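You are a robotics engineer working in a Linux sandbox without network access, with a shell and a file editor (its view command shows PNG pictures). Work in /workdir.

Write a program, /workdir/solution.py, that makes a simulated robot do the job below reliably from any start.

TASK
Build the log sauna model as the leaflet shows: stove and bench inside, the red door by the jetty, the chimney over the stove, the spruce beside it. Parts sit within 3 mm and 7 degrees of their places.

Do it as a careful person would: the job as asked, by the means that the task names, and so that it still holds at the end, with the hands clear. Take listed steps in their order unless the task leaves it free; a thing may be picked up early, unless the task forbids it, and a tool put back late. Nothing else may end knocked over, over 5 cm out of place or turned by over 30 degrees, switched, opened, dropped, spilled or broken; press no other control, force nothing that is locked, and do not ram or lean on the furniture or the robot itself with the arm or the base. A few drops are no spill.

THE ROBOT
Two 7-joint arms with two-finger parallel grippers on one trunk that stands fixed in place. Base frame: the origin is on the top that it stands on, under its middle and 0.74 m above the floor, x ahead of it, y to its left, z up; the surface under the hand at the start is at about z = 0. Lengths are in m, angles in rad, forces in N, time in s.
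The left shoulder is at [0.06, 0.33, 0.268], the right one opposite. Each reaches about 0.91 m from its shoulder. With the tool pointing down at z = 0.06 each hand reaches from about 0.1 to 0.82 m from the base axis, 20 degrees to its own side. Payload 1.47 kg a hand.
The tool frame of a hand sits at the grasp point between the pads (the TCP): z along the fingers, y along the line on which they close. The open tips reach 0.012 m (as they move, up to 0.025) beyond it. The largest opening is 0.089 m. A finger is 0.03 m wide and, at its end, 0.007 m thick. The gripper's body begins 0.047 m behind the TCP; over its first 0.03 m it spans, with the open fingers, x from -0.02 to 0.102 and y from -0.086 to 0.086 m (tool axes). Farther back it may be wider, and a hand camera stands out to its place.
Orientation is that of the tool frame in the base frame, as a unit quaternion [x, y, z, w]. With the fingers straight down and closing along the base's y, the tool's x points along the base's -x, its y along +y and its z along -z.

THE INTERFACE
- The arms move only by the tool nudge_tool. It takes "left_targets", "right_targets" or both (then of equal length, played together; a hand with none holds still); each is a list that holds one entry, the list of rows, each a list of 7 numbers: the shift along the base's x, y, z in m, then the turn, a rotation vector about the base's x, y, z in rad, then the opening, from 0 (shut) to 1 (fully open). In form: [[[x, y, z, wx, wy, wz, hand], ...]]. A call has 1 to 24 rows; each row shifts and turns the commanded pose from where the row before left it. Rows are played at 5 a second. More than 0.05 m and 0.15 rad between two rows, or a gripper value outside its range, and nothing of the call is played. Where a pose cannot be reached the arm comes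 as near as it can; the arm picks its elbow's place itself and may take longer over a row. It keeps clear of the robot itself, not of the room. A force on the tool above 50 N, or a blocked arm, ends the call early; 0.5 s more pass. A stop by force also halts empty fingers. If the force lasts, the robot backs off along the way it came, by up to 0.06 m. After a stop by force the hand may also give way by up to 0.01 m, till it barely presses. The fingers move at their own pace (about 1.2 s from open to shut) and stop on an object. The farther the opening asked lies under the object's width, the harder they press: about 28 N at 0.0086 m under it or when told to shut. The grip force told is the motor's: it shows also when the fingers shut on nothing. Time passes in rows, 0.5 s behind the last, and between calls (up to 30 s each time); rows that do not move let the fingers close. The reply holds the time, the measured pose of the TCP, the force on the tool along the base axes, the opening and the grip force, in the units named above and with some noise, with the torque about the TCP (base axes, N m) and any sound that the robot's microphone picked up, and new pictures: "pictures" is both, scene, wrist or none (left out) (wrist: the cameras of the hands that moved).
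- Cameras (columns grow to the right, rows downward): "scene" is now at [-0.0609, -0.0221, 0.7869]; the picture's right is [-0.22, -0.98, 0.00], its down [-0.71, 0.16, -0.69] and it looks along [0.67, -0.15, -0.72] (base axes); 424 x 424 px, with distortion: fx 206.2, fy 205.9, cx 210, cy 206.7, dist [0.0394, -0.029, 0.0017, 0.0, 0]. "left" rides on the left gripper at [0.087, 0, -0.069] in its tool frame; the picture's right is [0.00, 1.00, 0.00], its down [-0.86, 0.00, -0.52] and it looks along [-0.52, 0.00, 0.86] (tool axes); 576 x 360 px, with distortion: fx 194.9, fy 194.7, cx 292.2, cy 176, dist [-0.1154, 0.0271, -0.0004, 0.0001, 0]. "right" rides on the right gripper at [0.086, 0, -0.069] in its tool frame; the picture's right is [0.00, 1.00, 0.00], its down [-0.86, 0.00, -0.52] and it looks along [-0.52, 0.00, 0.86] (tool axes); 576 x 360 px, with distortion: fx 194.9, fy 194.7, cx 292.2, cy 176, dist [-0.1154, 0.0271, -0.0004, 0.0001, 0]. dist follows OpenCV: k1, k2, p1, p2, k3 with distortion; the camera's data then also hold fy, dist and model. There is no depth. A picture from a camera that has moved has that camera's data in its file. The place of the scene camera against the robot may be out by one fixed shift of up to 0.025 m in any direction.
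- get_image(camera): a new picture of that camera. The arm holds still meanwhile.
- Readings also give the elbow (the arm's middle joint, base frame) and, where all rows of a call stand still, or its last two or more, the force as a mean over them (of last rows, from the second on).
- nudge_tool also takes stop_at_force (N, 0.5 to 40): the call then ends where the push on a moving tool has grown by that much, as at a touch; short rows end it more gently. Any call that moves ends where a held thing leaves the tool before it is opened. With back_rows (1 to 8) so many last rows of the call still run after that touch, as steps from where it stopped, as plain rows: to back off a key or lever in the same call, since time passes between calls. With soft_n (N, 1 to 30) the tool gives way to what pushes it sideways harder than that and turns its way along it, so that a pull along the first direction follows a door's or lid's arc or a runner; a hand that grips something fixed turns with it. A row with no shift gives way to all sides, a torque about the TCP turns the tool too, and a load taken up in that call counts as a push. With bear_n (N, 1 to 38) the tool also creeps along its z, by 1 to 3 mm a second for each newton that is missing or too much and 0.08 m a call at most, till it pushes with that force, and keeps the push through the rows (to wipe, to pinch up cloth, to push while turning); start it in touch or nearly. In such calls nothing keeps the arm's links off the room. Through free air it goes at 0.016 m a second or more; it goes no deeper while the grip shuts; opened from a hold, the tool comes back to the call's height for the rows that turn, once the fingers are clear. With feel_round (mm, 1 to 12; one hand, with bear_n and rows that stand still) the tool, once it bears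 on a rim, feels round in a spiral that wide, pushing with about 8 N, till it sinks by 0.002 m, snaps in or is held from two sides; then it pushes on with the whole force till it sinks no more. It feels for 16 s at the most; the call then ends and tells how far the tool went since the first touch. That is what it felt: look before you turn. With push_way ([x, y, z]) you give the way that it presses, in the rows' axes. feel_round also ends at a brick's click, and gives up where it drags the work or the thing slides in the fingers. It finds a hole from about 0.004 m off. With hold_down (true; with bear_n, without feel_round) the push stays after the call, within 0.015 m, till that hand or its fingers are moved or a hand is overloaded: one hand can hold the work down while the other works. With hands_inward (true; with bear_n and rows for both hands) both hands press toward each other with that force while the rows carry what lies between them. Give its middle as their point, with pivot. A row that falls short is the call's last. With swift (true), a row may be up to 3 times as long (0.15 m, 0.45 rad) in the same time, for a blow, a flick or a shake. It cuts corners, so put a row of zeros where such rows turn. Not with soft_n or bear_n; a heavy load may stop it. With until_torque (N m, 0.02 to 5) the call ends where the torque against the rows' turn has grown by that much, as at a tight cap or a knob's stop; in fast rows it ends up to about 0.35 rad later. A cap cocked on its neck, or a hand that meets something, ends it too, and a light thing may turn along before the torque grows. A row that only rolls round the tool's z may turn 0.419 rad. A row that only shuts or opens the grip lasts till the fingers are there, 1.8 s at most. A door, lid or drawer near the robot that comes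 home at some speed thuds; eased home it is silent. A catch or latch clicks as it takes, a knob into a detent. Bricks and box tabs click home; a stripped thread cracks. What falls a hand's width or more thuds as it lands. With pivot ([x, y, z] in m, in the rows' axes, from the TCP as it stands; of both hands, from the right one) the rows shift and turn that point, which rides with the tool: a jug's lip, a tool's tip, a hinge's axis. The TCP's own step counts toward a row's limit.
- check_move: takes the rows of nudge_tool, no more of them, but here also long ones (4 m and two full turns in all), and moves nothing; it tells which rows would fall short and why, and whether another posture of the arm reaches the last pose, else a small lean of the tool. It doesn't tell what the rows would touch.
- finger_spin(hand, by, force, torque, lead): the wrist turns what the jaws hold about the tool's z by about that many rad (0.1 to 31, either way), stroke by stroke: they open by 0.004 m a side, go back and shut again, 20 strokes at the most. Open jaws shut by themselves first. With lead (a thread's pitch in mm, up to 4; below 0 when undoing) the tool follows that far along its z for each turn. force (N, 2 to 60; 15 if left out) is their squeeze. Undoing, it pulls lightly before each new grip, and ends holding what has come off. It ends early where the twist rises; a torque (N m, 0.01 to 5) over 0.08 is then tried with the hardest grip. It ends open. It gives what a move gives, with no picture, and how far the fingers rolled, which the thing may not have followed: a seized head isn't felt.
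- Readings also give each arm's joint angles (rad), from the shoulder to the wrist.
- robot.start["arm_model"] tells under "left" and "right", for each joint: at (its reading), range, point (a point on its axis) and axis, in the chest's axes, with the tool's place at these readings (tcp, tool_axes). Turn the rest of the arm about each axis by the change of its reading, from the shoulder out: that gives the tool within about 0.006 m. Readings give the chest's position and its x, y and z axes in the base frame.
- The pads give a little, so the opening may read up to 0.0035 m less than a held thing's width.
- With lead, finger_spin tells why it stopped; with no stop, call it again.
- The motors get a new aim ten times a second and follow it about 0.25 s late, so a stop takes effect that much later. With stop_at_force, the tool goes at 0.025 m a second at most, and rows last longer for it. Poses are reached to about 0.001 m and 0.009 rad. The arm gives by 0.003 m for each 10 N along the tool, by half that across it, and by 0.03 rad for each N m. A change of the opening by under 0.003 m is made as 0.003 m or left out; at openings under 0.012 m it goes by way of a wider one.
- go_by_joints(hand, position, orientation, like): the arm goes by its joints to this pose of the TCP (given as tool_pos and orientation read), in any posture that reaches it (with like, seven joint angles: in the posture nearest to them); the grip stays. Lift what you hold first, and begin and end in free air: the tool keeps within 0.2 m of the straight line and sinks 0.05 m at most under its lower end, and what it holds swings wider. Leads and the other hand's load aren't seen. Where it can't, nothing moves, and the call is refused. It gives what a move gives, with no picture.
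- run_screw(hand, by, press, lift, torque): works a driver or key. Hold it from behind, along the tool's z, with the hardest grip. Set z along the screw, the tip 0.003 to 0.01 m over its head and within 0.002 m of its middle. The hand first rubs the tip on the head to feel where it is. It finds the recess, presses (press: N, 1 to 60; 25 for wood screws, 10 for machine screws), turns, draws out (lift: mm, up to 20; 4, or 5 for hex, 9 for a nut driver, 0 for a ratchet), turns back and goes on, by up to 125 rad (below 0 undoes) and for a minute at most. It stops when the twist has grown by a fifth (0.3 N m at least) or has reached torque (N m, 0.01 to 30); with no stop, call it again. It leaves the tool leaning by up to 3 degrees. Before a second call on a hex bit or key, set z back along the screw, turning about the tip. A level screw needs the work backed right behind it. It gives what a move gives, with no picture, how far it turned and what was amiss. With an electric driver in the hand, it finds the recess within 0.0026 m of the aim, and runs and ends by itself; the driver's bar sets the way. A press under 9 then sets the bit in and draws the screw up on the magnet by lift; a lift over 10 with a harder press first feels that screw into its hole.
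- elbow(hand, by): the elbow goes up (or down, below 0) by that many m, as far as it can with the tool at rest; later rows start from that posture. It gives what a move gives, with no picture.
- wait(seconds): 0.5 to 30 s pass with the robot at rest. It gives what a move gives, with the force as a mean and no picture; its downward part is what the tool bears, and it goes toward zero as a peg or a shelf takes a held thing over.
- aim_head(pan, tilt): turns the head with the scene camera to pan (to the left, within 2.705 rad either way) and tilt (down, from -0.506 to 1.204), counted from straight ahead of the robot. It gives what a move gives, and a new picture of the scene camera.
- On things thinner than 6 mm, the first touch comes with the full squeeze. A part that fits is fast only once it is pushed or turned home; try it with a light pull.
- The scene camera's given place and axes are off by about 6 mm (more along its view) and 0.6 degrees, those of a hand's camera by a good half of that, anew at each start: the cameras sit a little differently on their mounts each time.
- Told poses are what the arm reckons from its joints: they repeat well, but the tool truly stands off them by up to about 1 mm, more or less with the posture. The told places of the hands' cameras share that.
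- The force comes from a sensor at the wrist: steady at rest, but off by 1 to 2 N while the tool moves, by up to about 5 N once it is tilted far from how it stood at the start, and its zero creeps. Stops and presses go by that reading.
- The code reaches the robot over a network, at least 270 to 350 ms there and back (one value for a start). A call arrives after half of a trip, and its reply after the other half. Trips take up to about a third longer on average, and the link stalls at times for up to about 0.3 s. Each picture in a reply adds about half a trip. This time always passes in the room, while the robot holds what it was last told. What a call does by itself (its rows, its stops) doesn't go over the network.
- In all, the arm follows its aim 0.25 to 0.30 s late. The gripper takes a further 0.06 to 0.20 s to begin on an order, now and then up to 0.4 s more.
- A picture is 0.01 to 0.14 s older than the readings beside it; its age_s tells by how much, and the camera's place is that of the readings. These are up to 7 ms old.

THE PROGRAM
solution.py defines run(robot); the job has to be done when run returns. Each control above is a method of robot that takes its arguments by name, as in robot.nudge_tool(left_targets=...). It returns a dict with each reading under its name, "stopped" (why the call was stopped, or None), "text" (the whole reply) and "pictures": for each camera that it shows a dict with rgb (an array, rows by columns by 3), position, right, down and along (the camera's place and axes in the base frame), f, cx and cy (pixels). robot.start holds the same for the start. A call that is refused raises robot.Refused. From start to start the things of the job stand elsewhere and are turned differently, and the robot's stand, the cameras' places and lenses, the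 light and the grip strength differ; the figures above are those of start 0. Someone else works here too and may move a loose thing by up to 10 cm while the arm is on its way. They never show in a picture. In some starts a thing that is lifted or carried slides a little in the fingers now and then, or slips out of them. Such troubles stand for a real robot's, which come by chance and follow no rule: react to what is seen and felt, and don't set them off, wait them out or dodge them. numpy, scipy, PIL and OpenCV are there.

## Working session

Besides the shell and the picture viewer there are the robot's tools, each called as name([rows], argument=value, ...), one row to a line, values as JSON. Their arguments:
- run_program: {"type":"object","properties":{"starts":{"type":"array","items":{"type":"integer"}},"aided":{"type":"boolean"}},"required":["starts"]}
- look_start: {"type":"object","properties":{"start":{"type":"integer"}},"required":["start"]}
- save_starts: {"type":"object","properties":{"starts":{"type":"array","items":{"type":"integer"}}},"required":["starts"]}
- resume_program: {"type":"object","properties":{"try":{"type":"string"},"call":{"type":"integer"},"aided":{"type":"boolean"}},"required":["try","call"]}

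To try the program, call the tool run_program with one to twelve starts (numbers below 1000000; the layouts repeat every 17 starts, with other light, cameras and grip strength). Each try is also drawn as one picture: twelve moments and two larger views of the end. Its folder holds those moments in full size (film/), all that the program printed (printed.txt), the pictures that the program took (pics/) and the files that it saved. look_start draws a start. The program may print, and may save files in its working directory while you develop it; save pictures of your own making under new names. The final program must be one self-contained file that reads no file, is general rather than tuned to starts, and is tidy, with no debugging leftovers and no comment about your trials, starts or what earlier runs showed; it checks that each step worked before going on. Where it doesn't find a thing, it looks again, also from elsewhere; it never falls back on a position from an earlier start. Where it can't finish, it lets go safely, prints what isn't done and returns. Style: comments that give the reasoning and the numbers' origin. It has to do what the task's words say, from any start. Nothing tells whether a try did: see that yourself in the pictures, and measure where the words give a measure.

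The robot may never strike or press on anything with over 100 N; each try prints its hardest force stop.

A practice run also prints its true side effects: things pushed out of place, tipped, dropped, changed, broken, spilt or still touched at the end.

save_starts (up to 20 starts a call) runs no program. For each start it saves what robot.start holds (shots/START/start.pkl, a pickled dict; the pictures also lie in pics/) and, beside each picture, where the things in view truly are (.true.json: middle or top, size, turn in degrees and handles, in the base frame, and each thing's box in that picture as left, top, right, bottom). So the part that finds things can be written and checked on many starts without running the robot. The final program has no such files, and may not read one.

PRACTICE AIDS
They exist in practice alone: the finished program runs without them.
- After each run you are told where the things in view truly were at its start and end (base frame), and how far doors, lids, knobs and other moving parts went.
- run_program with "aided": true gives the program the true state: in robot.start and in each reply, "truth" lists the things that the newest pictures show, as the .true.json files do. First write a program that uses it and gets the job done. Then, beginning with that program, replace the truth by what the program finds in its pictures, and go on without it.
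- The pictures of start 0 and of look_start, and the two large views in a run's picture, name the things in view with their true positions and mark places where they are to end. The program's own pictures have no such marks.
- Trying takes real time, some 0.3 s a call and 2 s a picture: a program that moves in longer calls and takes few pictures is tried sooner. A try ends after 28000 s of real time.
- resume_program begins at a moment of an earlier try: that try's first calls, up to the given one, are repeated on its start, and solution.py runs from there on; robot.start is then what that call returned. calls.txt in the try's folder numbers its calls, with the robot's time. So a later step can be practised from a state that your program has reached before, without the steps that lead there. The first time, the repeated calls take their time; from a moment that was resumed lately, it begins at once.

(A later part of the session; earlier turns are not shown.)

```bash
cd /workdir && wc -l src/*.py dev/tail.py
```

```text
   204 src/10_geometry.py
   245 src/20_parts.py
   149 src/30_reach.py
   121 src/40_camera.py
   141 src/45_fit.py
   282 src/50_search.py
   321 src/55_plan.py
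   137 src/60_arm.py
   242 src/70_workshop.py
   299 src/80_job.py
    82 dev/tail.py
  2223 total
```

```bash
cd /workdir && cat src/80_job.py
```

```text
# ---------------------------------------------------------------------------
# Building
# ---------------------------------------------------------------------------

SEATED = 1.8 * MM       # a part that rides on a rim or on a log's chamfer stops 2 mm high or more
SURE_EDGES = 0.55       # true poses have about 0.9 of their edges borne out in close pictures
MOST_MOVES = 16         # for one step, with all that may go wrong in it


def squared_up(place, grip):
    """A part's pose in the tool once the jaws have shut: they centre it and turn it to lie flat on them."""
    turned = turn_onto(place[:3, :3] @ grip.tool[:3, 1], Y) @ place[:3, :3]
    pinched = apply(place, grip.tool[:3, 3]) * [1, 0, 1]
    return pose(pinched - turned @ grip.tool[:3, 3], turned)


def present_grip(arm):
    return Grips(tool=inverse(arm.load.pose)[None], width=np.array([arm.load.width]))


def see_load(arm, view):
    """Find how the part sits in the fingers by now. Between flat pads it can
    only slide along them and turn about the line of closing."""
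    def fitted(slack, reaches):
        thing = Thing(part.kind, part.pose, held=True)
        doubts = np.array([slack * MM, 0.3 * MM, slack * MM, 0.5 * DEG, 1.5 * slack * DEG, 0.5 * DEG])
        return refine({thing: doubts}, [view], reaches=reaches)[thing], thing.pose

    part = arm.load
    agreed, place = fitted(0.3, (2, 2, 1.5, 1.5))
    agreed_slid, place_slid = fitted(3, (8, 6, 4, 3, 2, 1.5, 1.5))
    print("   load", round(agreed, 2), round(agreed_slid, 2), (twist_between(part.pose, place) * 1000).round(1), (twist_between(part.pose, place_slid) * 1000).round(1), round(arm.opening * 1000, 1))  # DEBUG
    part.pose = place_slid if agreed_slid > agreed + 0.08 else place
    if max(agreed, agreed_slid) < SURE_EDGES * part.kind.clarity:
        part.astray = True
        raise Trouble(f"the {part.kind.name} sits in the fingers in no way that can be made out")


class Builder(Workshop):
    def hover(self, arm, tool):
        """Go to a pose over this one, with the hand and its load 20 mm above all that stands near."""
        room = self.relief().headroom(apply(tool, arm.outline()), 8)
        self.go(arm, shifted(tool, max(HOVER, 0.02 - room) * UP))

    def reach_for(self, arm, part, tool):
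        """Hover over a loose part with the tool (in the part's frame), and see that it is still there."""
        arm.open_to(FULL_OPENING)
        self.hover(arm, part.pose @ tool)
        view = arm.look()
        # What has twice been made out from three sides counts for more than one poor picture.
        if not self.confirm(part, [view]) and part.examined < 2:
            self.examine(part, [view])
            raise Trouble(f"the {part.kind.name} did not show where it had been seen")

    def shut_on(self, arm, grip):
        """Shut the jaws and tell whether they hold what they should. The pads give by up to 3.5 mm."""
        arm.open_to(0)
        return -4 * MM < arm.opening - grip.width < 2 * MM

    def hold(self, arm, part, place, grip):
        """Note that the arm now holds the part, which was in that pose."""
        part.pose, part.held = squared_up(inverse(arm.pose) @ place, grip), True
        part.width, part.astray, arm.load = grip.width, False, part

    def take(self, move):
        arm, part, grip, kind = move.arm, move.part, move.grip, move.part.kind
        part.pose = part.pose @ move.frame
        self.reach_for(arm, part, grip.tool)
        (cost,), (play,) = room_for_hand(kind, grip[None], part.pose, self.relief(part))
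        if part.kind is not kind or np.isinf(cost):
            raise Trouble(f"seen closely, the {kind.name} needs another plan")
        arm.open_to(grip.width + 2 * play)
        if arm.approach(part.pose @ grip.tool, (0.03, 0.015)) > 2 * MM or not self.shut_on(arm, grip):
            arm.open_to(grip.width + 2 * play)
            arm.rise(HOVER)
            self.examine(part)
            raise Trouble(f"the fingers did not get hold of the {kind.name}")
        self.loose.remove(part)
        self.hold(arm, part, part.pose, grip)
        arm.rise(HOVER)
        see_load(arm, arm.look())

    def drag(self, move):
        """Press on a part with the shut fingers, whose pads hold better than the table does, and slide it."""
        arm, part, tool, way = move.arm, move.part, move.drag.tool, move.drag.way
        self.reach_for(arm, part, tool)
        arm.open_to(0)
        start = part.pose @ tool
        short = arm.approach(start, (0.03, 0.012), beyond=4 * MM)
        if abs(short) < 3 * MM:
            tools = np.array([start, *way[1:] @ tool])
            # 2.5 mm deeper than the first touch makes about 5 N.
            tools[:, 2, 3] = arm.pose[2, 3] - 2.5 * MM
            arm.slide(*tools, step=5 * MM, touch=15)
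            part.pose = shifted(arm.pose @ inverse(tool), (2.5 * MM - short) * UP)
        arm.rise(HOVER)
        self.examine(part)

    def hand_over(self, giver, handover):
        part, taker, grip = giver.load, handover.arm, handover.grip
        self.go(giver, handover.place @ inverse(part.pose))
        see_load(giver, giver.look())
        if room_between_hands(present_grip(giver)[0], grip) < 2 * MM:
            raise Trouble(f"the {part.kind.name} has slid too far in the fingers to be handed over")
        offered = Thing(part.kind, giver.pose @ part.pose)
        hand = Thing(Kind("hand", hand_shape(giver.opening)), giver.pose)
        taker.open_to(grip.width + 2 * HANDOVER_PLAY)
        taker.travel(offered.pose @ grip.tool @ pose(-0.1 * Z), Relief(self.things + [offered, hand], floor=-0.02))
        try:
            taker.slide(offered.pose @ grip.tool @ pose(-0.05 * Z), step=0.01, touch=4)
            # The two arms reckon their places a millimetre or two apart, so the taker looks for itself.
            agreed = refine({offered: doubt(2, 2, 0.5, 0.5)}, [taker.look()], [hand])[offered]
            print("   offered", round(agreed, 2), (twist_between(giver.pose @ part.pose, offered.pose) * 1000).round(1))  # DEBUG
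            tool = offered.pose @ grip.tool
            if (agreed < SURE_EDGES * part.kind.clarity or taker.approach(tool, (0.03, 0.015), -tool[:3, 2]) > 2 * MM
                    or not self.shut_on(taker, grip)):
                raise Trouble(f"the {taker.side} hand did not get hold of the {part.kind.name}")
            giver.load = None
            self.hold(taker, part, offered.pose, grip)
        finally:
            leaver, stayer = (giver, taker) if taker.load else (taker, giver)
            if leaver.asked_opening == 0:
                leaver.open_to(leaver.opening + 2 * HANDOVER_PLAY)
            leaver.slide(leaver.pose @ pose(-0.05 * Z), leaver.pose @ pose(-0.11 * Z), step=0.01)
            leaver.park(Relief(self.things + [Thing(Kind("hand", hand_shape(stayer.opening)), stayer.pose), offered],
                               floor=-0.02))

    def see_plinth(self, views):
        """Fit the plinth to close pictures; if it has been moved, look for it."""
        plinth = Thing(PLINTH, self.plinth.pose)
        others = self.fixtures + self.built + self.loose + [arm.load for arm in self.arms if arm.load]
        agreed = refine({plinth: doubt(3, 0.001, 0.01, 1)}, views, others, reaches=(6, 4, 3, 2, 1.5, 1.5))[plinth]
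        print("   plinth", round(agreed, 2), (twist_between(self.plinth.pose, plinth.pose) * 1000).round(1))  # DEBUG
        if agreed < SURE_EDGES:
            self.find_plinth()
            raise Trouble("the plinth was not where it had been seen")
        self.move_plinth(plinth.pose)

    def put(self, arm, place, final):
        """Lower the load into its seat on the plinth (final), or onto a spot from which it will be taken again."""
        part, seat = arm.load, inverse(self.plinth.pose) @ place
        self.hover(arm, place @ inverse(part.pose))
        # Chamfers lead a part in from about 1.4 mm off. If it stops on a rim, the next tries go round the aim.
        for aside in [(0, 0)] + circle(1.3 * MM, 4) * bool(final):
            view = arm.look()
            see_load(arm, view)
            if final:
                self.see_plinth([view])
                place = self.plinth.pose @ seat
            relief, tool = self.relief(), shifted(place @ inverse(part.pose), (*aside, 0))
            (cost,), (play,) = room_for_hand(part.kind, present_grip(arm), place, relief)
            if np.isinf(cost + posture_costs(arm.chain, tool[None], relief)[0]):
                raise Trouble(f"there is no room for the hand as it holds the {part.kind.name} now")
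            short = arm.approach(tool, (0.035, 0.02, 0.016), beyond=(1.5 if final else 3) * MM)
            print("   short", round(short * 1000, 1), (twist_between(tool, arm.pose) * 1000).round(1), arm.force)  # DEBUG
            if short < (SEATED if final else 4 * MM):
                return self.let_go(arm, play)
            arm.rise(HOVER - short if short < 0.03 else 0.015)
        part.astray = not final
        raise Trouble(f"the {part.kind.name} does not go down into its place")

    def let_go(self, arm, play):
        """Leave the load where it is, and see that it has stayed there."""
        part, arm.load = arm.load, None
        part.pose, part.held, part.examined = arm.pose @ part.pose, False, 0
        self.loose.append(part)
        arm.open_to(part.width + 2 * play)
        arm.rise(HOVER)
        arm.open_to(FULL_OPENING)
        view = arm.look()
        before = part.pose  # DEBUG
        part.support = refine({part: doubt(2, 0.5, 1, 3)}, [view], self.things)[part]
        print("   let go", round(part.support, 2), (twist_between(before, part.pose) * 1000).round(1))  # DEBUG
        if part.support < 0.7 * part.kind.clarity:
            self.examine(part, [view])

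    def unload(self, arm, goal=None):
        """Go on with a part that a trouble has left in the hand: to the goal if that can be, else to a free spot."""
        part, relief = arm.load, self.relief()
        if arm.empty:
            arm.load = None
            self.find_near(part.kind, arm.pose[:3, 3] * [1, 1, 0])
            self.take_stock()
            return self.inspect()
        places = resting_poses(part.kind, relief, [arm])
        costs = REGRIP_COST + 3 * (places[:, 2, 2] < 0.9)
        if goal is not None and not part.astray:
            places = np.concatenate([places, goal @ part.kind.symmetries])
            costs = np.r_[costs, np.zeros(len(part.kind.symmetries))]
        totals = costs + access_costs(part.kind, present_grip(arm), places, relief, [arm]).ravel()
        if np.isfinite(totals.min()) and not part.astray:
            return self.put(arm, places[totals.argmin()], costs[totals.argmin()] == 0)
        # With no telling how it hangs, it is lowered till it touches.
        spot = apply(places[0], part.shape.middle)
        self.go(arm, hand_pose([*spot[:2], 0.05 + part.shape.radius], 0))
        arm.approach(hand_pose([*spot[:2], 0.02], 0), ())
        self.let_go(arm, 0.015)

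    def seated(self, part, step):
        """Whether the part is in that step's place, well within the task's 3 mm and 7 degrees."""
        kind, seat = STEPS[step]
        middle = pose(kind.shape.middle)
        distances, angles = gap(part.pose @ kind.symmetries @ middle, self.plinth.pose @ seat @ middle)
        return part.kind is kind and ((distances < 2.5 * MM) & (angles < 4 * DEG)).any()

    def steps_left(self):
        """The steps still to do, after counting as built the loose parts that are seen in their places."""
        steps = [step for step in range(len(STEPS)) if all(part.step != step for part in self.built)]
        for step, part in itertools.product(list(steps), self.loose):
            if step in steps and self.seated(part, step):
                part.step, part.seat = step, inverse(self.plinth.pose) @ part.pose
                self.loose.remove(part)
                self.built.append(part)
                steps.remove(step)
        return steps

    def inspect(self):
        """See that the parts put in last are still in their places; those that are not count as loose."""
        views = []
        for _ in range(2):
            views.append(self.look_at(self.plinth.middle + 0.05 * UP, 0.14, views))
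        self.see_plinth(views)
        # Parts further down are locked in by these, or hidden under the roof.
        under_roof = max((part.step for part in self.built if part.kind is ROOF), default=0)
        for part in [part for part in self.built[-3:] if part.step >= under_roof]:
            agreed = refine({part: doubt(2, 1, 1, 3)}, views, self.things)[part]
            print("   inspect", part.kind.name, round(agreed, 2), (twist_between(self.plinth.pose @ part.seat, part.pose) * 1000).round(1))  # DEBUG
            if agreed < SURE_EDGES * part.kind.clarity or not self.seated(part, part.step):
                self.built.remove(part)
                self.loose.append(part)
                self.examine(part)

    def advance(self, step, troubles):
        """Make the next move toward that step's end, given how many troubles the step has met."""
        kind, seat = STEPS[step]
        for arm in self.arms:
            if arm.load:
                return self.unload(arm, self.plinth.pose @ seat if troubles % 2 and arm.load.kind is kind else None)
        if not self.surveyed:
            self.survey()
        if not self.stock_taken:
            self.take_stock()
        parts = [part for part in self.loose if part.kind is kind]
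        if not parts:
            self.stock_taken = False
            raise Trouble(f"no {kind.name} is to be seen")
        # One that has come to lie on the plinth is in the way, and goes first.
        parts = [part for part in parts if part.middle[2] > LAWN * MM and (
            np.abs(apply(inverse(self.plinth.pose), part.middle)) < PLINTH.shape.high)[:2].all()] or parts
        move = plan(parts, self.plinth.pose @ seat, self.relief, self.arms, whim=0.5 * max(troubles - 1, 0))
        arms = [move.arm] + ([move.handover.arm] if move.handover else [])
        if not all(arm.calibrated for arm in arms):
            return self.calibrate(min(arms, key=lambda arm: arm.calibrated))
        if move.drag:
            return self.drag(move)
        self.take(move)
        if move.handover:
            self.hand_over(move.arm, move.handover)
        self.put(arms[-1], move.place, move.final)

    def build(self):
        """Take the steps in their order, and tell which are left undone."""
        moves, troubles, inspected = [0] * len(STEPS), [0] * len(STEPS), False
        while self.steps_left() or not inspected:
            step = min(self.steps_left(), default=-1)
            if moves[step] == MOST_MOVES:
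                break
            moves[step] += 1
            try:
                inspected = False
                if step < 0:
                    self.inspect()
                    inspected = True
                else:
                    self.advance(step, troubles[step])
            except Trouble as trouble:
                print(f"Trying again, since {trouble}.")
                troubles[step] += 1
                # So much trouble means that things are not where they are thought to be.
                self.surveyed &= troubles[step] % 5 > 0
        return self.steps_left()

    def withdraw(self):
        """Set down whatever is still held, and take the hands clear."""
        for arm in sorted(self.arms, key=lambda arm: arm.load is None):
            for _ in range(3):
                try:
                    if arm.load:
                        self.unload(arm)
                    arm.park(self.relief())
                except Trouble as trouble:
                    print(f"Trying again, since {trouble}.")


def run(robot):
    builder = Builder(robot)
    undone = builder.build()
    builder.withdraw()
    print("Not in place: " + ", ".join(KIT[step].name for step in undone) if undone else "The sauna is built.")
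```

```bash
cd /workdir && cat src/60_arm.py src/70_workshop.py
```

```text
# ---------------------------------------------------------------------------
# Moving an arm
# ---------------------------------------------------------------------------

TRAVEL_HEIGHT = 0.085   # above the tallest loose part, wherever someone may have put it


class Arm:
    def __init__(self, robot, side):
        self.robot, self.side = robot, side
        self.chain = Chain(robot.start, side)
        self.camera = Camera(robot.start["pictures"][side])
        self.offset = np.zeros(6)       # from the told tool pose to the one that the last picture implies
        self.asked_opening = FULL_OPENING
        self.load = None                # the Thing in the fingers; its pose is then in the tool's frame
        self.parked = self.calibrated = False
        self.read(robot.start)

    def read(self, reply):
        self.told = pose(reply[self.side + "_tool_pos"],
                         Rotation.from_quat(reply[self.side + "_orientation"]).as_matrix())
        self.joints = np.array(reply[self.side + "_joint angles"])
        self.opening = reply[self.side + "_opening"]
        self.force = np.array(reply[self.side + "_force"])

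    @property
    def pose(self):
        return twisted(self.told, self.offset)

    @property
    def reluctance(self):
        """The cost of waking this arm: the other one has to be parked for it."""
        return 1.5 * self.parked + 1.5 * (not self.calibrated)

    @property
    def empty(self):
        """Whether fingers that are told to shut have met each other. No part is thinner than 8 mm."""
        return self.opening < 3 * MM

    def call(self, control, **arguments):
        try:
            reply = getattr(self.robot, control)(**arguments)
        except self.robot.Refused as refusal:
            raise Trouble(f"the robot refused a move: {refusal}") from refusal
        self.read(reply)
        if self.load and self.empty:
            raise Trouble(f"the {self.load.kind.name} has slipped out of the fingers")
        return reply

    def play(self, twists, **options):
        rows = [[*map(float, twist), min(1.0, self.asked_opening / FULL_OPENING)] for twist in twists]
        return self.call("nudge_tool", **{self.side + "_targets": [rows]}, **options)

    def slide(self, *goals, step=0.025, touch=None):
        """Go in straight lines. With touch (N) stop where the tool meets something, and tell if it did."""
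        rows = []
        for twist in twist_between(np.array([self.pose, *goals[:-1]]), np.array(goals)):
            count = int(max(length(twist[:3]) / step, length(twist[3:]) / 0.1)) + 1
            rows += [twist / count] * count
        # A last row at rest lets the arm catch up with its aim before it is read.
        rows.append(np.zeros(6))
        for first in range(0, len(rows), 24):
            stopped = self.play(rows[first:first + 24], **({"stop_at_force": touch} if touch else {}))["stopped"]
            if stopped and not touch:
                raise Trouble(stopped)
            if stopped:
                return True
        return False

    def rise(self, height):
        self.slide(shifted(self.pose, height * UP), step=0.01 if height < 0.06 else 0.025)

    def approach(self, goal, stops, way=UP, beyond=0.0):
        """Come to the goal (or so far beyond it) from that way, till a light touch. The course is set right at each
        of the stops, since the arm misses by up to a millimetre. Tell how far short of the goal the tool ends."""
        for distance in (*stops, -beyond):
            # A stop takes effect 0.25 s late, and each mm more presses with 2 N: so the last stretch goes slowly.
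            if self.slide(shifted(goal, distance * way), step=(5 if distance > 0 else 2.5) * MM, touch=4):
                break
        return (self.pose - goal)[:3, 3] @ way

    def open_to(self, opening):
        opening = float(np.clip(opening, 0, FULL_OPENING))
        if opening != self.asked_opening:
            self.asked_opening = opening
            self.play([np.zeros(6)])

    def open_for_looking(self):
        if not self.load:
            self.open_to(FULL_OPENING)

    def look(self):
        picture = self.play([np.zeros(6)], pictures="wrist")["pictures"][self.side]
        view = View(self.camera, picture, self.opening)
        self.offset = twist_between(self.told, view.tool)
        return view

    def outline(self):
        """Points on the hand and on what it holds, in the tool's frame."""
        points = np.vstack(hand_points(self.opening))
        return np.vstack([points, apply(self.load.pose, self.load.shape.skin(8 * MM))]) if self.load else points

    def travel(self, goal, relief):
        """Go by the joints, on the lowest way that is clear: it may begin with a rise and end with a descent."""
        for level in np.arange(TRAVEL_HEIGHT + 0.025, 0.45, 0.025):
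            ends = np.array([self.pose, goal])
            rises = np.maximum(level - ends[:, 2, 3], 0)
            ends[:, 2, 3] += rises
            joints, reaches = self.chain.solve(ends)
            # The arm may stand in another posture than the planned ones, but rises much as they would.
            joints[0] = self.joints + (joints[0] - self.chain.solve(self.pose[None])[0][0])
            way = np.linspace(*joints, 40)
            links, hand = relief.arm_headroom(self.chain, way), apply(self.chain.forward(way)[0], self.outline())
            # 20 mm all round, since the robot's own path and goal posture differ a little from these.
            if (reaches[1] and links.min() > min(links[0], links[-1], 0) - 5 * MM
                    and relief.headroom(hand, 20).min() > 20 * MM and hand[..., 2].min() > TRAVEL_HEIGHT):
                break
        else:
            raise Trouble("no clear way for the arm")
        self.parked = False
        if rises[0]:
            self.rise(rises[0])
        stopped = self.call("go_by_joints", hand=self.side, position=ends[1, :3, 3].tolist(), like=joints[1].tolist(),
                            orientation=Rotation.from_matrix(ends[1, :3, :3]).as_quat().tolist())["stopped"]
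        if stopped:
            raise Trouble(stopped)
        if rises[1] and self.slide(goal, step=0.01, touch=8):
            raise Trouble("the hand met something on its way down")

    def park(self, relief):
        """Stand high up and far out to the arm's own side."""
        if not self.parked:
            side = np.sign(self.chain.shoulder[1])
            self.travel(hand_pose([0.3, 0.72 * side, 0.35], side), relief)
            self.parked = True


# ---------------------------------------------------------------------------
# What lies where, and the looking that keeps this true
# ---------------------------------------------------------------------------

STEPS = building_steps()
KIT = [kind for kind, _ in STEPS]
LOGS = (DOOR_LOG, LONG_LOG)         # alike but for the red patch
MOVED_AT_MOST = 0.13                # someone may move a thing by 0.1 m
SURE_SUPPORT = 0.4                  # true poses get more than this in close pictures


def obstacle(solid):
    return Thing(Kind("obstacle", Shape([solid])), np.eye(4))


def redness(log, views):
    """From 1 where the pictures show a door's patch on the log to -1 where they show wood there."""
    door, votes = Thing(DOOR_LOG, log.pose), [0.0] * 5
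    for view in views:
        patch = np.isin(painted(view, door), np.flatnonzero(door.shape.colours == "red")) & view.open_pixels
        votes.extend((view.likeness("red") - view.likeness("wood"))[patch])
    return np.mean(votes)


class Workshop:
    def __init__(self, robot):
        self.arms = self.right, self.left = Arm(robot, "right"), Arm(robot, "left")
        self.plinth = None
        self.fixtures = []      # the table, the leaflet and the trays
        self.loose = []
        self.built = []         # these have .step, their number in STEPS, and .seat, their pose on the plinth
        self.unseen = []        # obstacles that stand for what has not been looked at
        self.sweeps = 0
        self.surveyed = self.stock_taken = False

    @property
    def things(self):
        return self.fixtures + [self.plinth] * (self.plinth is not None) + self.built + self.loose

    def relief(self, *without):
        return Relief([thing for thing in self.things + self.unseen if thing not in without], floor=-0.02)

    def search(self, views, *without):
        """A search in these pictures that knows all the other things that they may show."""
        return Search(views, [thing for thing in self.things if thing not in without and any(
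            length(thing.middle - view.pose[:3, 3]) < thing.shape.radius + 0.4 for view in views)])

    def go(self, arm, goal):
        """Take an arm to a pose, with the other one out of its way."""
        relief = self.relief()
        for other in self.arms:
            if other is not arm:
                other.park(relief)
        arm.travel(goal, relief)

    def look_down(self, arm, x, y, z, pitch):
        """A wide picture from about there, or from as near to it as the arm gets with ease."""
        way = np.array([x, y]) - arm.chain.shoulder[:2]
        way *= min(1, 0.68 / length(way))
        arm.open_for_looking()
        self.go(arm, hand_pose([*(arm.chain.shoulder[:2] + way), z], np.arctan2(way[1], way[0]) / 2, pitch))
        view = arm.look()
        if arm.camera.white is None:
            arm.camera.balance(view)
        return view

    def look_at(self, point, distance, earlier=(), arm=None):
        """A picture of a point from about that far beyond the fingers, from another side than the earlier ones."""
        relief, choices = self.relief(), []
        yaw, lean, extra = (grid.ravel() for grid in np.meshgrid(np.arange(16) * np.pi / 8, (0, 0.3, 0.6, 0.9),
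                                                                 (0, 0.03, 0.06, 0.1, 0.16, 0.25)))
        for viewer in [arm] if arm else self.arms:
            outward = unit((point - viewer.chain.shoulder) * [1, 1, 0])
            tools = (pose(point, turn(*np.outer(np.cross(outward, UP), lean))) @ hand_pose(np.zeros(3), yaw)
                     @ pose(np.outer(distance + extra, -Z) - 0.025 * X))
            eyes = (tools @ CAMERA_MOUNT)[:, :3, 3]
            costs = posture_costs(viewer.chain, tools, relief) + extra / 0.04 + viewer.reluctance
            for view in earlier:
                costs += 6 * np.exp(-(length(unit(eyes - point) - unit(view.pose[:3, 3] - point)) / 0.5) ** 2)
            sight = np.linspace(eyes, point + 0.04 * unit(eyes - point), 30, axis=1)
            costs[relief.headroom(sight, 4) < 0] += 5
            outline = np.vstack([viewer.outline(), *hand_points(FULL_OPENING)])
            costs[relief.headroom(apply(tools, outline), 12) < 0.025] = np.inf
            choices.append((costs.min(), viewer, tools[costs.argmin()]))
        cost, arm, tool = min(choices, key=lambda choice: choice[0])
        if np.isinf(cost):
            raise Trouble("no place to look from")
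        if len(choices) > 1:
            self.calibrate(arm)
        arm.open_for_looking()
        self.go(arm, tool)
        return arm.look()

    def calibrate(self, arm):
        """Find how the camera sits on the hand, from pictures of the plinth taken from three sides and
        from afar. That the plinth lies flat on the table fixes the rest."""
        if arm.calibrated:
            return
        views = [self.look_down(arm, 0.52, self.plinth.middle[1] + 0.6 * arm.chain.shoulder[1], 0.33, 0.15)]
        for _ in range(3):
            views.append(self.look_at(self.plinth.middle, 0.13, views[1:], arm))
        model = self.model()
        for reaches in ((12, 10, 8, 6, 4), (4, 3, 3, 2, 2, 1.5, 1.5)):
            agreed = refine({model: doubt(10, 0.001, 0.01, 3)}, views, self.fixtures + self.loose, arm.camera, reaches)
        arm.calibrated = agreed[model] > 0.5
        if not arm.calibrated:
            arm.camera.correction = np.eye(4)
            self.find_plinth()
            raise Trouble("the plinth was not where it had been seen")
        self.move_plinth(model.pose)

    def model(self):
        """The plinth with what is built on it, as one thing."""
        solids = [Solid(apply(part.seat, solid.corners) / MM, solid.colour)
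                  for part in self.built for solid in part.shape.solids]
        return Thing(Kind("model", Shape(PLINTH.shape.solids + solids, 3 * MM)) if solids else PLINTH, self.plinth.pose)

    def move_plinth(self, place):
        self.plinth.pose = place
        for part in self.built:
            part.pose = place @ part.seat

    def find_plinth(self):
        kind, views = self.model().kind if self.built else PLINTH, []
        holding = [arm for arm in self.arms if arm.load]
        for y in (-0.15, -0.42, -0.7, 0.15, 0.45):
            arm = holding[0] if holding else self.right if y < 0 else self.left
            views.append(self.look_down(arm, 0.52, y, 0.33, 0.15))
            found = Search(views).find([kind], ((0.35, 0.7), (-0.8, 0.6)), 0.3) if len(views) > 1 else []
            if found:
                self.plinth = Thing(PLINTH, found[0].pose)
                return self.move_plinth(found[0].pose)
        raise Trouble("the plinth is not to be seen")

    def sweep(self):
        """Overlapping pictures of the work area, each time from other places."""
        views, shift = [], (0.0, 0.06, -0.03, 0.03)[self.sweeps % 4]
        for k, y in enumerate(self.plinth.middle[1] + shift + np.arange(-0.5, 0.45, 0.115), self.sweeps):
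            arm = self.right if y < 0.17 else self.left
            self.calibrate(arm)
            # In turn straight down on the far row, and back toward the leaflet's foot.
            views.append(self.look_down(arm, *((0.45, y, 0.19, 0.0) if k % 2 else (0.56, y, 0.21, 0.4))))
        self.sweeps += 1
        return views

    def survey(self):
        """Find the plinth, then the large things, then the parts."""
        # Till they have been seen: a leaflet anywhere in front of the robot, and parts all over the table.
        any_leaflet = obstacle(prism([(160, 0), (160, 265), (195, 265), (350, 0)], -750, 450, "white", axis=1))
        self.unseen = [any_leaflet, obstacle(box(300, 800, -1100, 900, 0, 90, "white"))]
        for arm in self.arms:
            arm.rise(max(0.34 - arm.pose[2, 3], 0))
        self.find_plinth()
        views, y = self.sweep(), self.plinth.middle[1]
        search = Search(views, [self.plinth] + self.built)
        table = search.find_table(self.plinth.middle)
        leaflet = search.find([LEAFLET], ((0.15, 0.35), (y - 0.25, y + 0.25)))
        trays = search.find([NARROW_TRAY], ((0.42, 0.65), (y, y + 0.45))) + search.find([WIDE_TRAY], ((0.42, 0.65), (y - 0.5, y)))
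        self.fixtures, self.loose = [table] + leaflet + trays, []
        # Other things stand beyond the work area.
        self.unseen = [any_leaflet] * (not leaflet) + [obstacle(box(100, 850, y / MM + 560, 1000, 0, 150, "white"))]
        self.find_missing(views)
        self.surveyed, self.stock_taken = True, False

    def missing(self):
        """The kinds of the parts whose places are not known; all logs for the side walls count as long ones."""
        kinds = [LONG_LOG if kind in LOGS else kind for kind in KIT]
        for part in self.loose + self.built + [arm.load for arm in self.arms if arm.load]:
            kinds.remove(LONG_LOG if part.kind in LOGS else part.kind)
        return kinds

    def find_missing(self, views):
        y = self.plinth.middle[1]
        search, area = self.search(views), ((0.27, 0.77), (y - 0.6, y + 0.5))
        # Large things first: a piece of a long log looks like a short one, and the roof's shadow like the stove.
        for group, least in (([ROOF], LEAST_SUPPORT), ([LONG_LOG], 0.5), ([LONG_LOG, GABLE, SHORT_LOG, BENCH], LEAST_SUPPORT),
                             ([SPRUCE], LEAST_SUPPORT), ([CHIMNEY], LEAST_SUPPORT), ([STOVE], LEAST_SUPPORT)):
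            for part in search.find([kind for kind in self.missing() if kind in group], area, least):
                self.note(part, search.nearest_views(part))

    def tell_doors(self):
        """The reddest of the loose logs are the door's."""
        doors = KIT.count(DOOR_LOG) - sum(part.kind is DOOR_LOG for part in self.built)
        for log in sorted((part for part in self.loose if part.kind in LOGS), key=lambda log: -log.redness):
            log.kind = DOOR_LOG if doors > 0 and log.redness > -0.3 else LONG_LOG
            doors -= log.kind is DOOR_LOG

    def confirm(self, part, views):
        """Fit a loose part to close pictures, and tell whether they bear it out."""
        search, before = self.search(views, part), part.pose
        part.pose = shifted(before, -np.clip(search.afloat(part), -2 * MM, 2 * MM) * UP)
        part.support = search.support(part)
        if part.support < SURE_SUPPORT * part.kind.clarity:
            part.pose = before
            return False
        if part.kind in LOGS:
            part.redness = redness(part, views)
            self.tell_doors()
        return True

    def examine(self, part, views=()):
        """Settle a doubtful part by close pictures from three sides. If it is not there, look round about."""
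        views, middle = list(views), part.middle
        while len(views) < 3:
            views.append(self.look_at(middle, 0.06 + 0.4 * part.shape.radius, views))
        self.confirm(part, views)
        self.loose.remove(part)
        least = (SURE_SUPPORT - 0.1) * part.kind.clarity
        found = self.search(views).find([part.kind], around(middle, 0.025), least)
        best = max([part, *found], key=lambda thing: thing.support)
        if best.support < least:
            return self.find_near(part.kind, middle, views)
        best.examined = part.examined + 1
        self.note(best, views)

    def find_near(self, kind, point, views=()):
        """Look for a part that has been moved from that point, or has fallen there."""
        views = list(views)
        for _ in range(max(2, 3 - len(views))):
            views.append(self.look_at(point, 0.15, views[-2:]))
        for part in self.search(views).find([kind], around(point, MOVED_AT_MOST), (SURE_SUPPORT - 0.15) * kind.clarity):
            self.note(part, views)
        self.stock_taken = False

    def note(self, part, views):
        self.loose.append(part)
        if part.kind in LOGS:
            part.redness = redness(part, views)
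            self.tell_doors()

    def take_stock(self):
        """Look again, also from elsewhere, till every part is known beyond doubt."""
        for sweeps_left in (2, 1, 0):
            for _ in range(2):
                for part in [part for part in self.loose if part.support < GOOD_SUPPORT and not part.examined]:
                    self.examine(part)
            if not (self.missing() and sweeps_left):
                break
            self.find_missing(self.sweep())
        self.stock_taken = True
```

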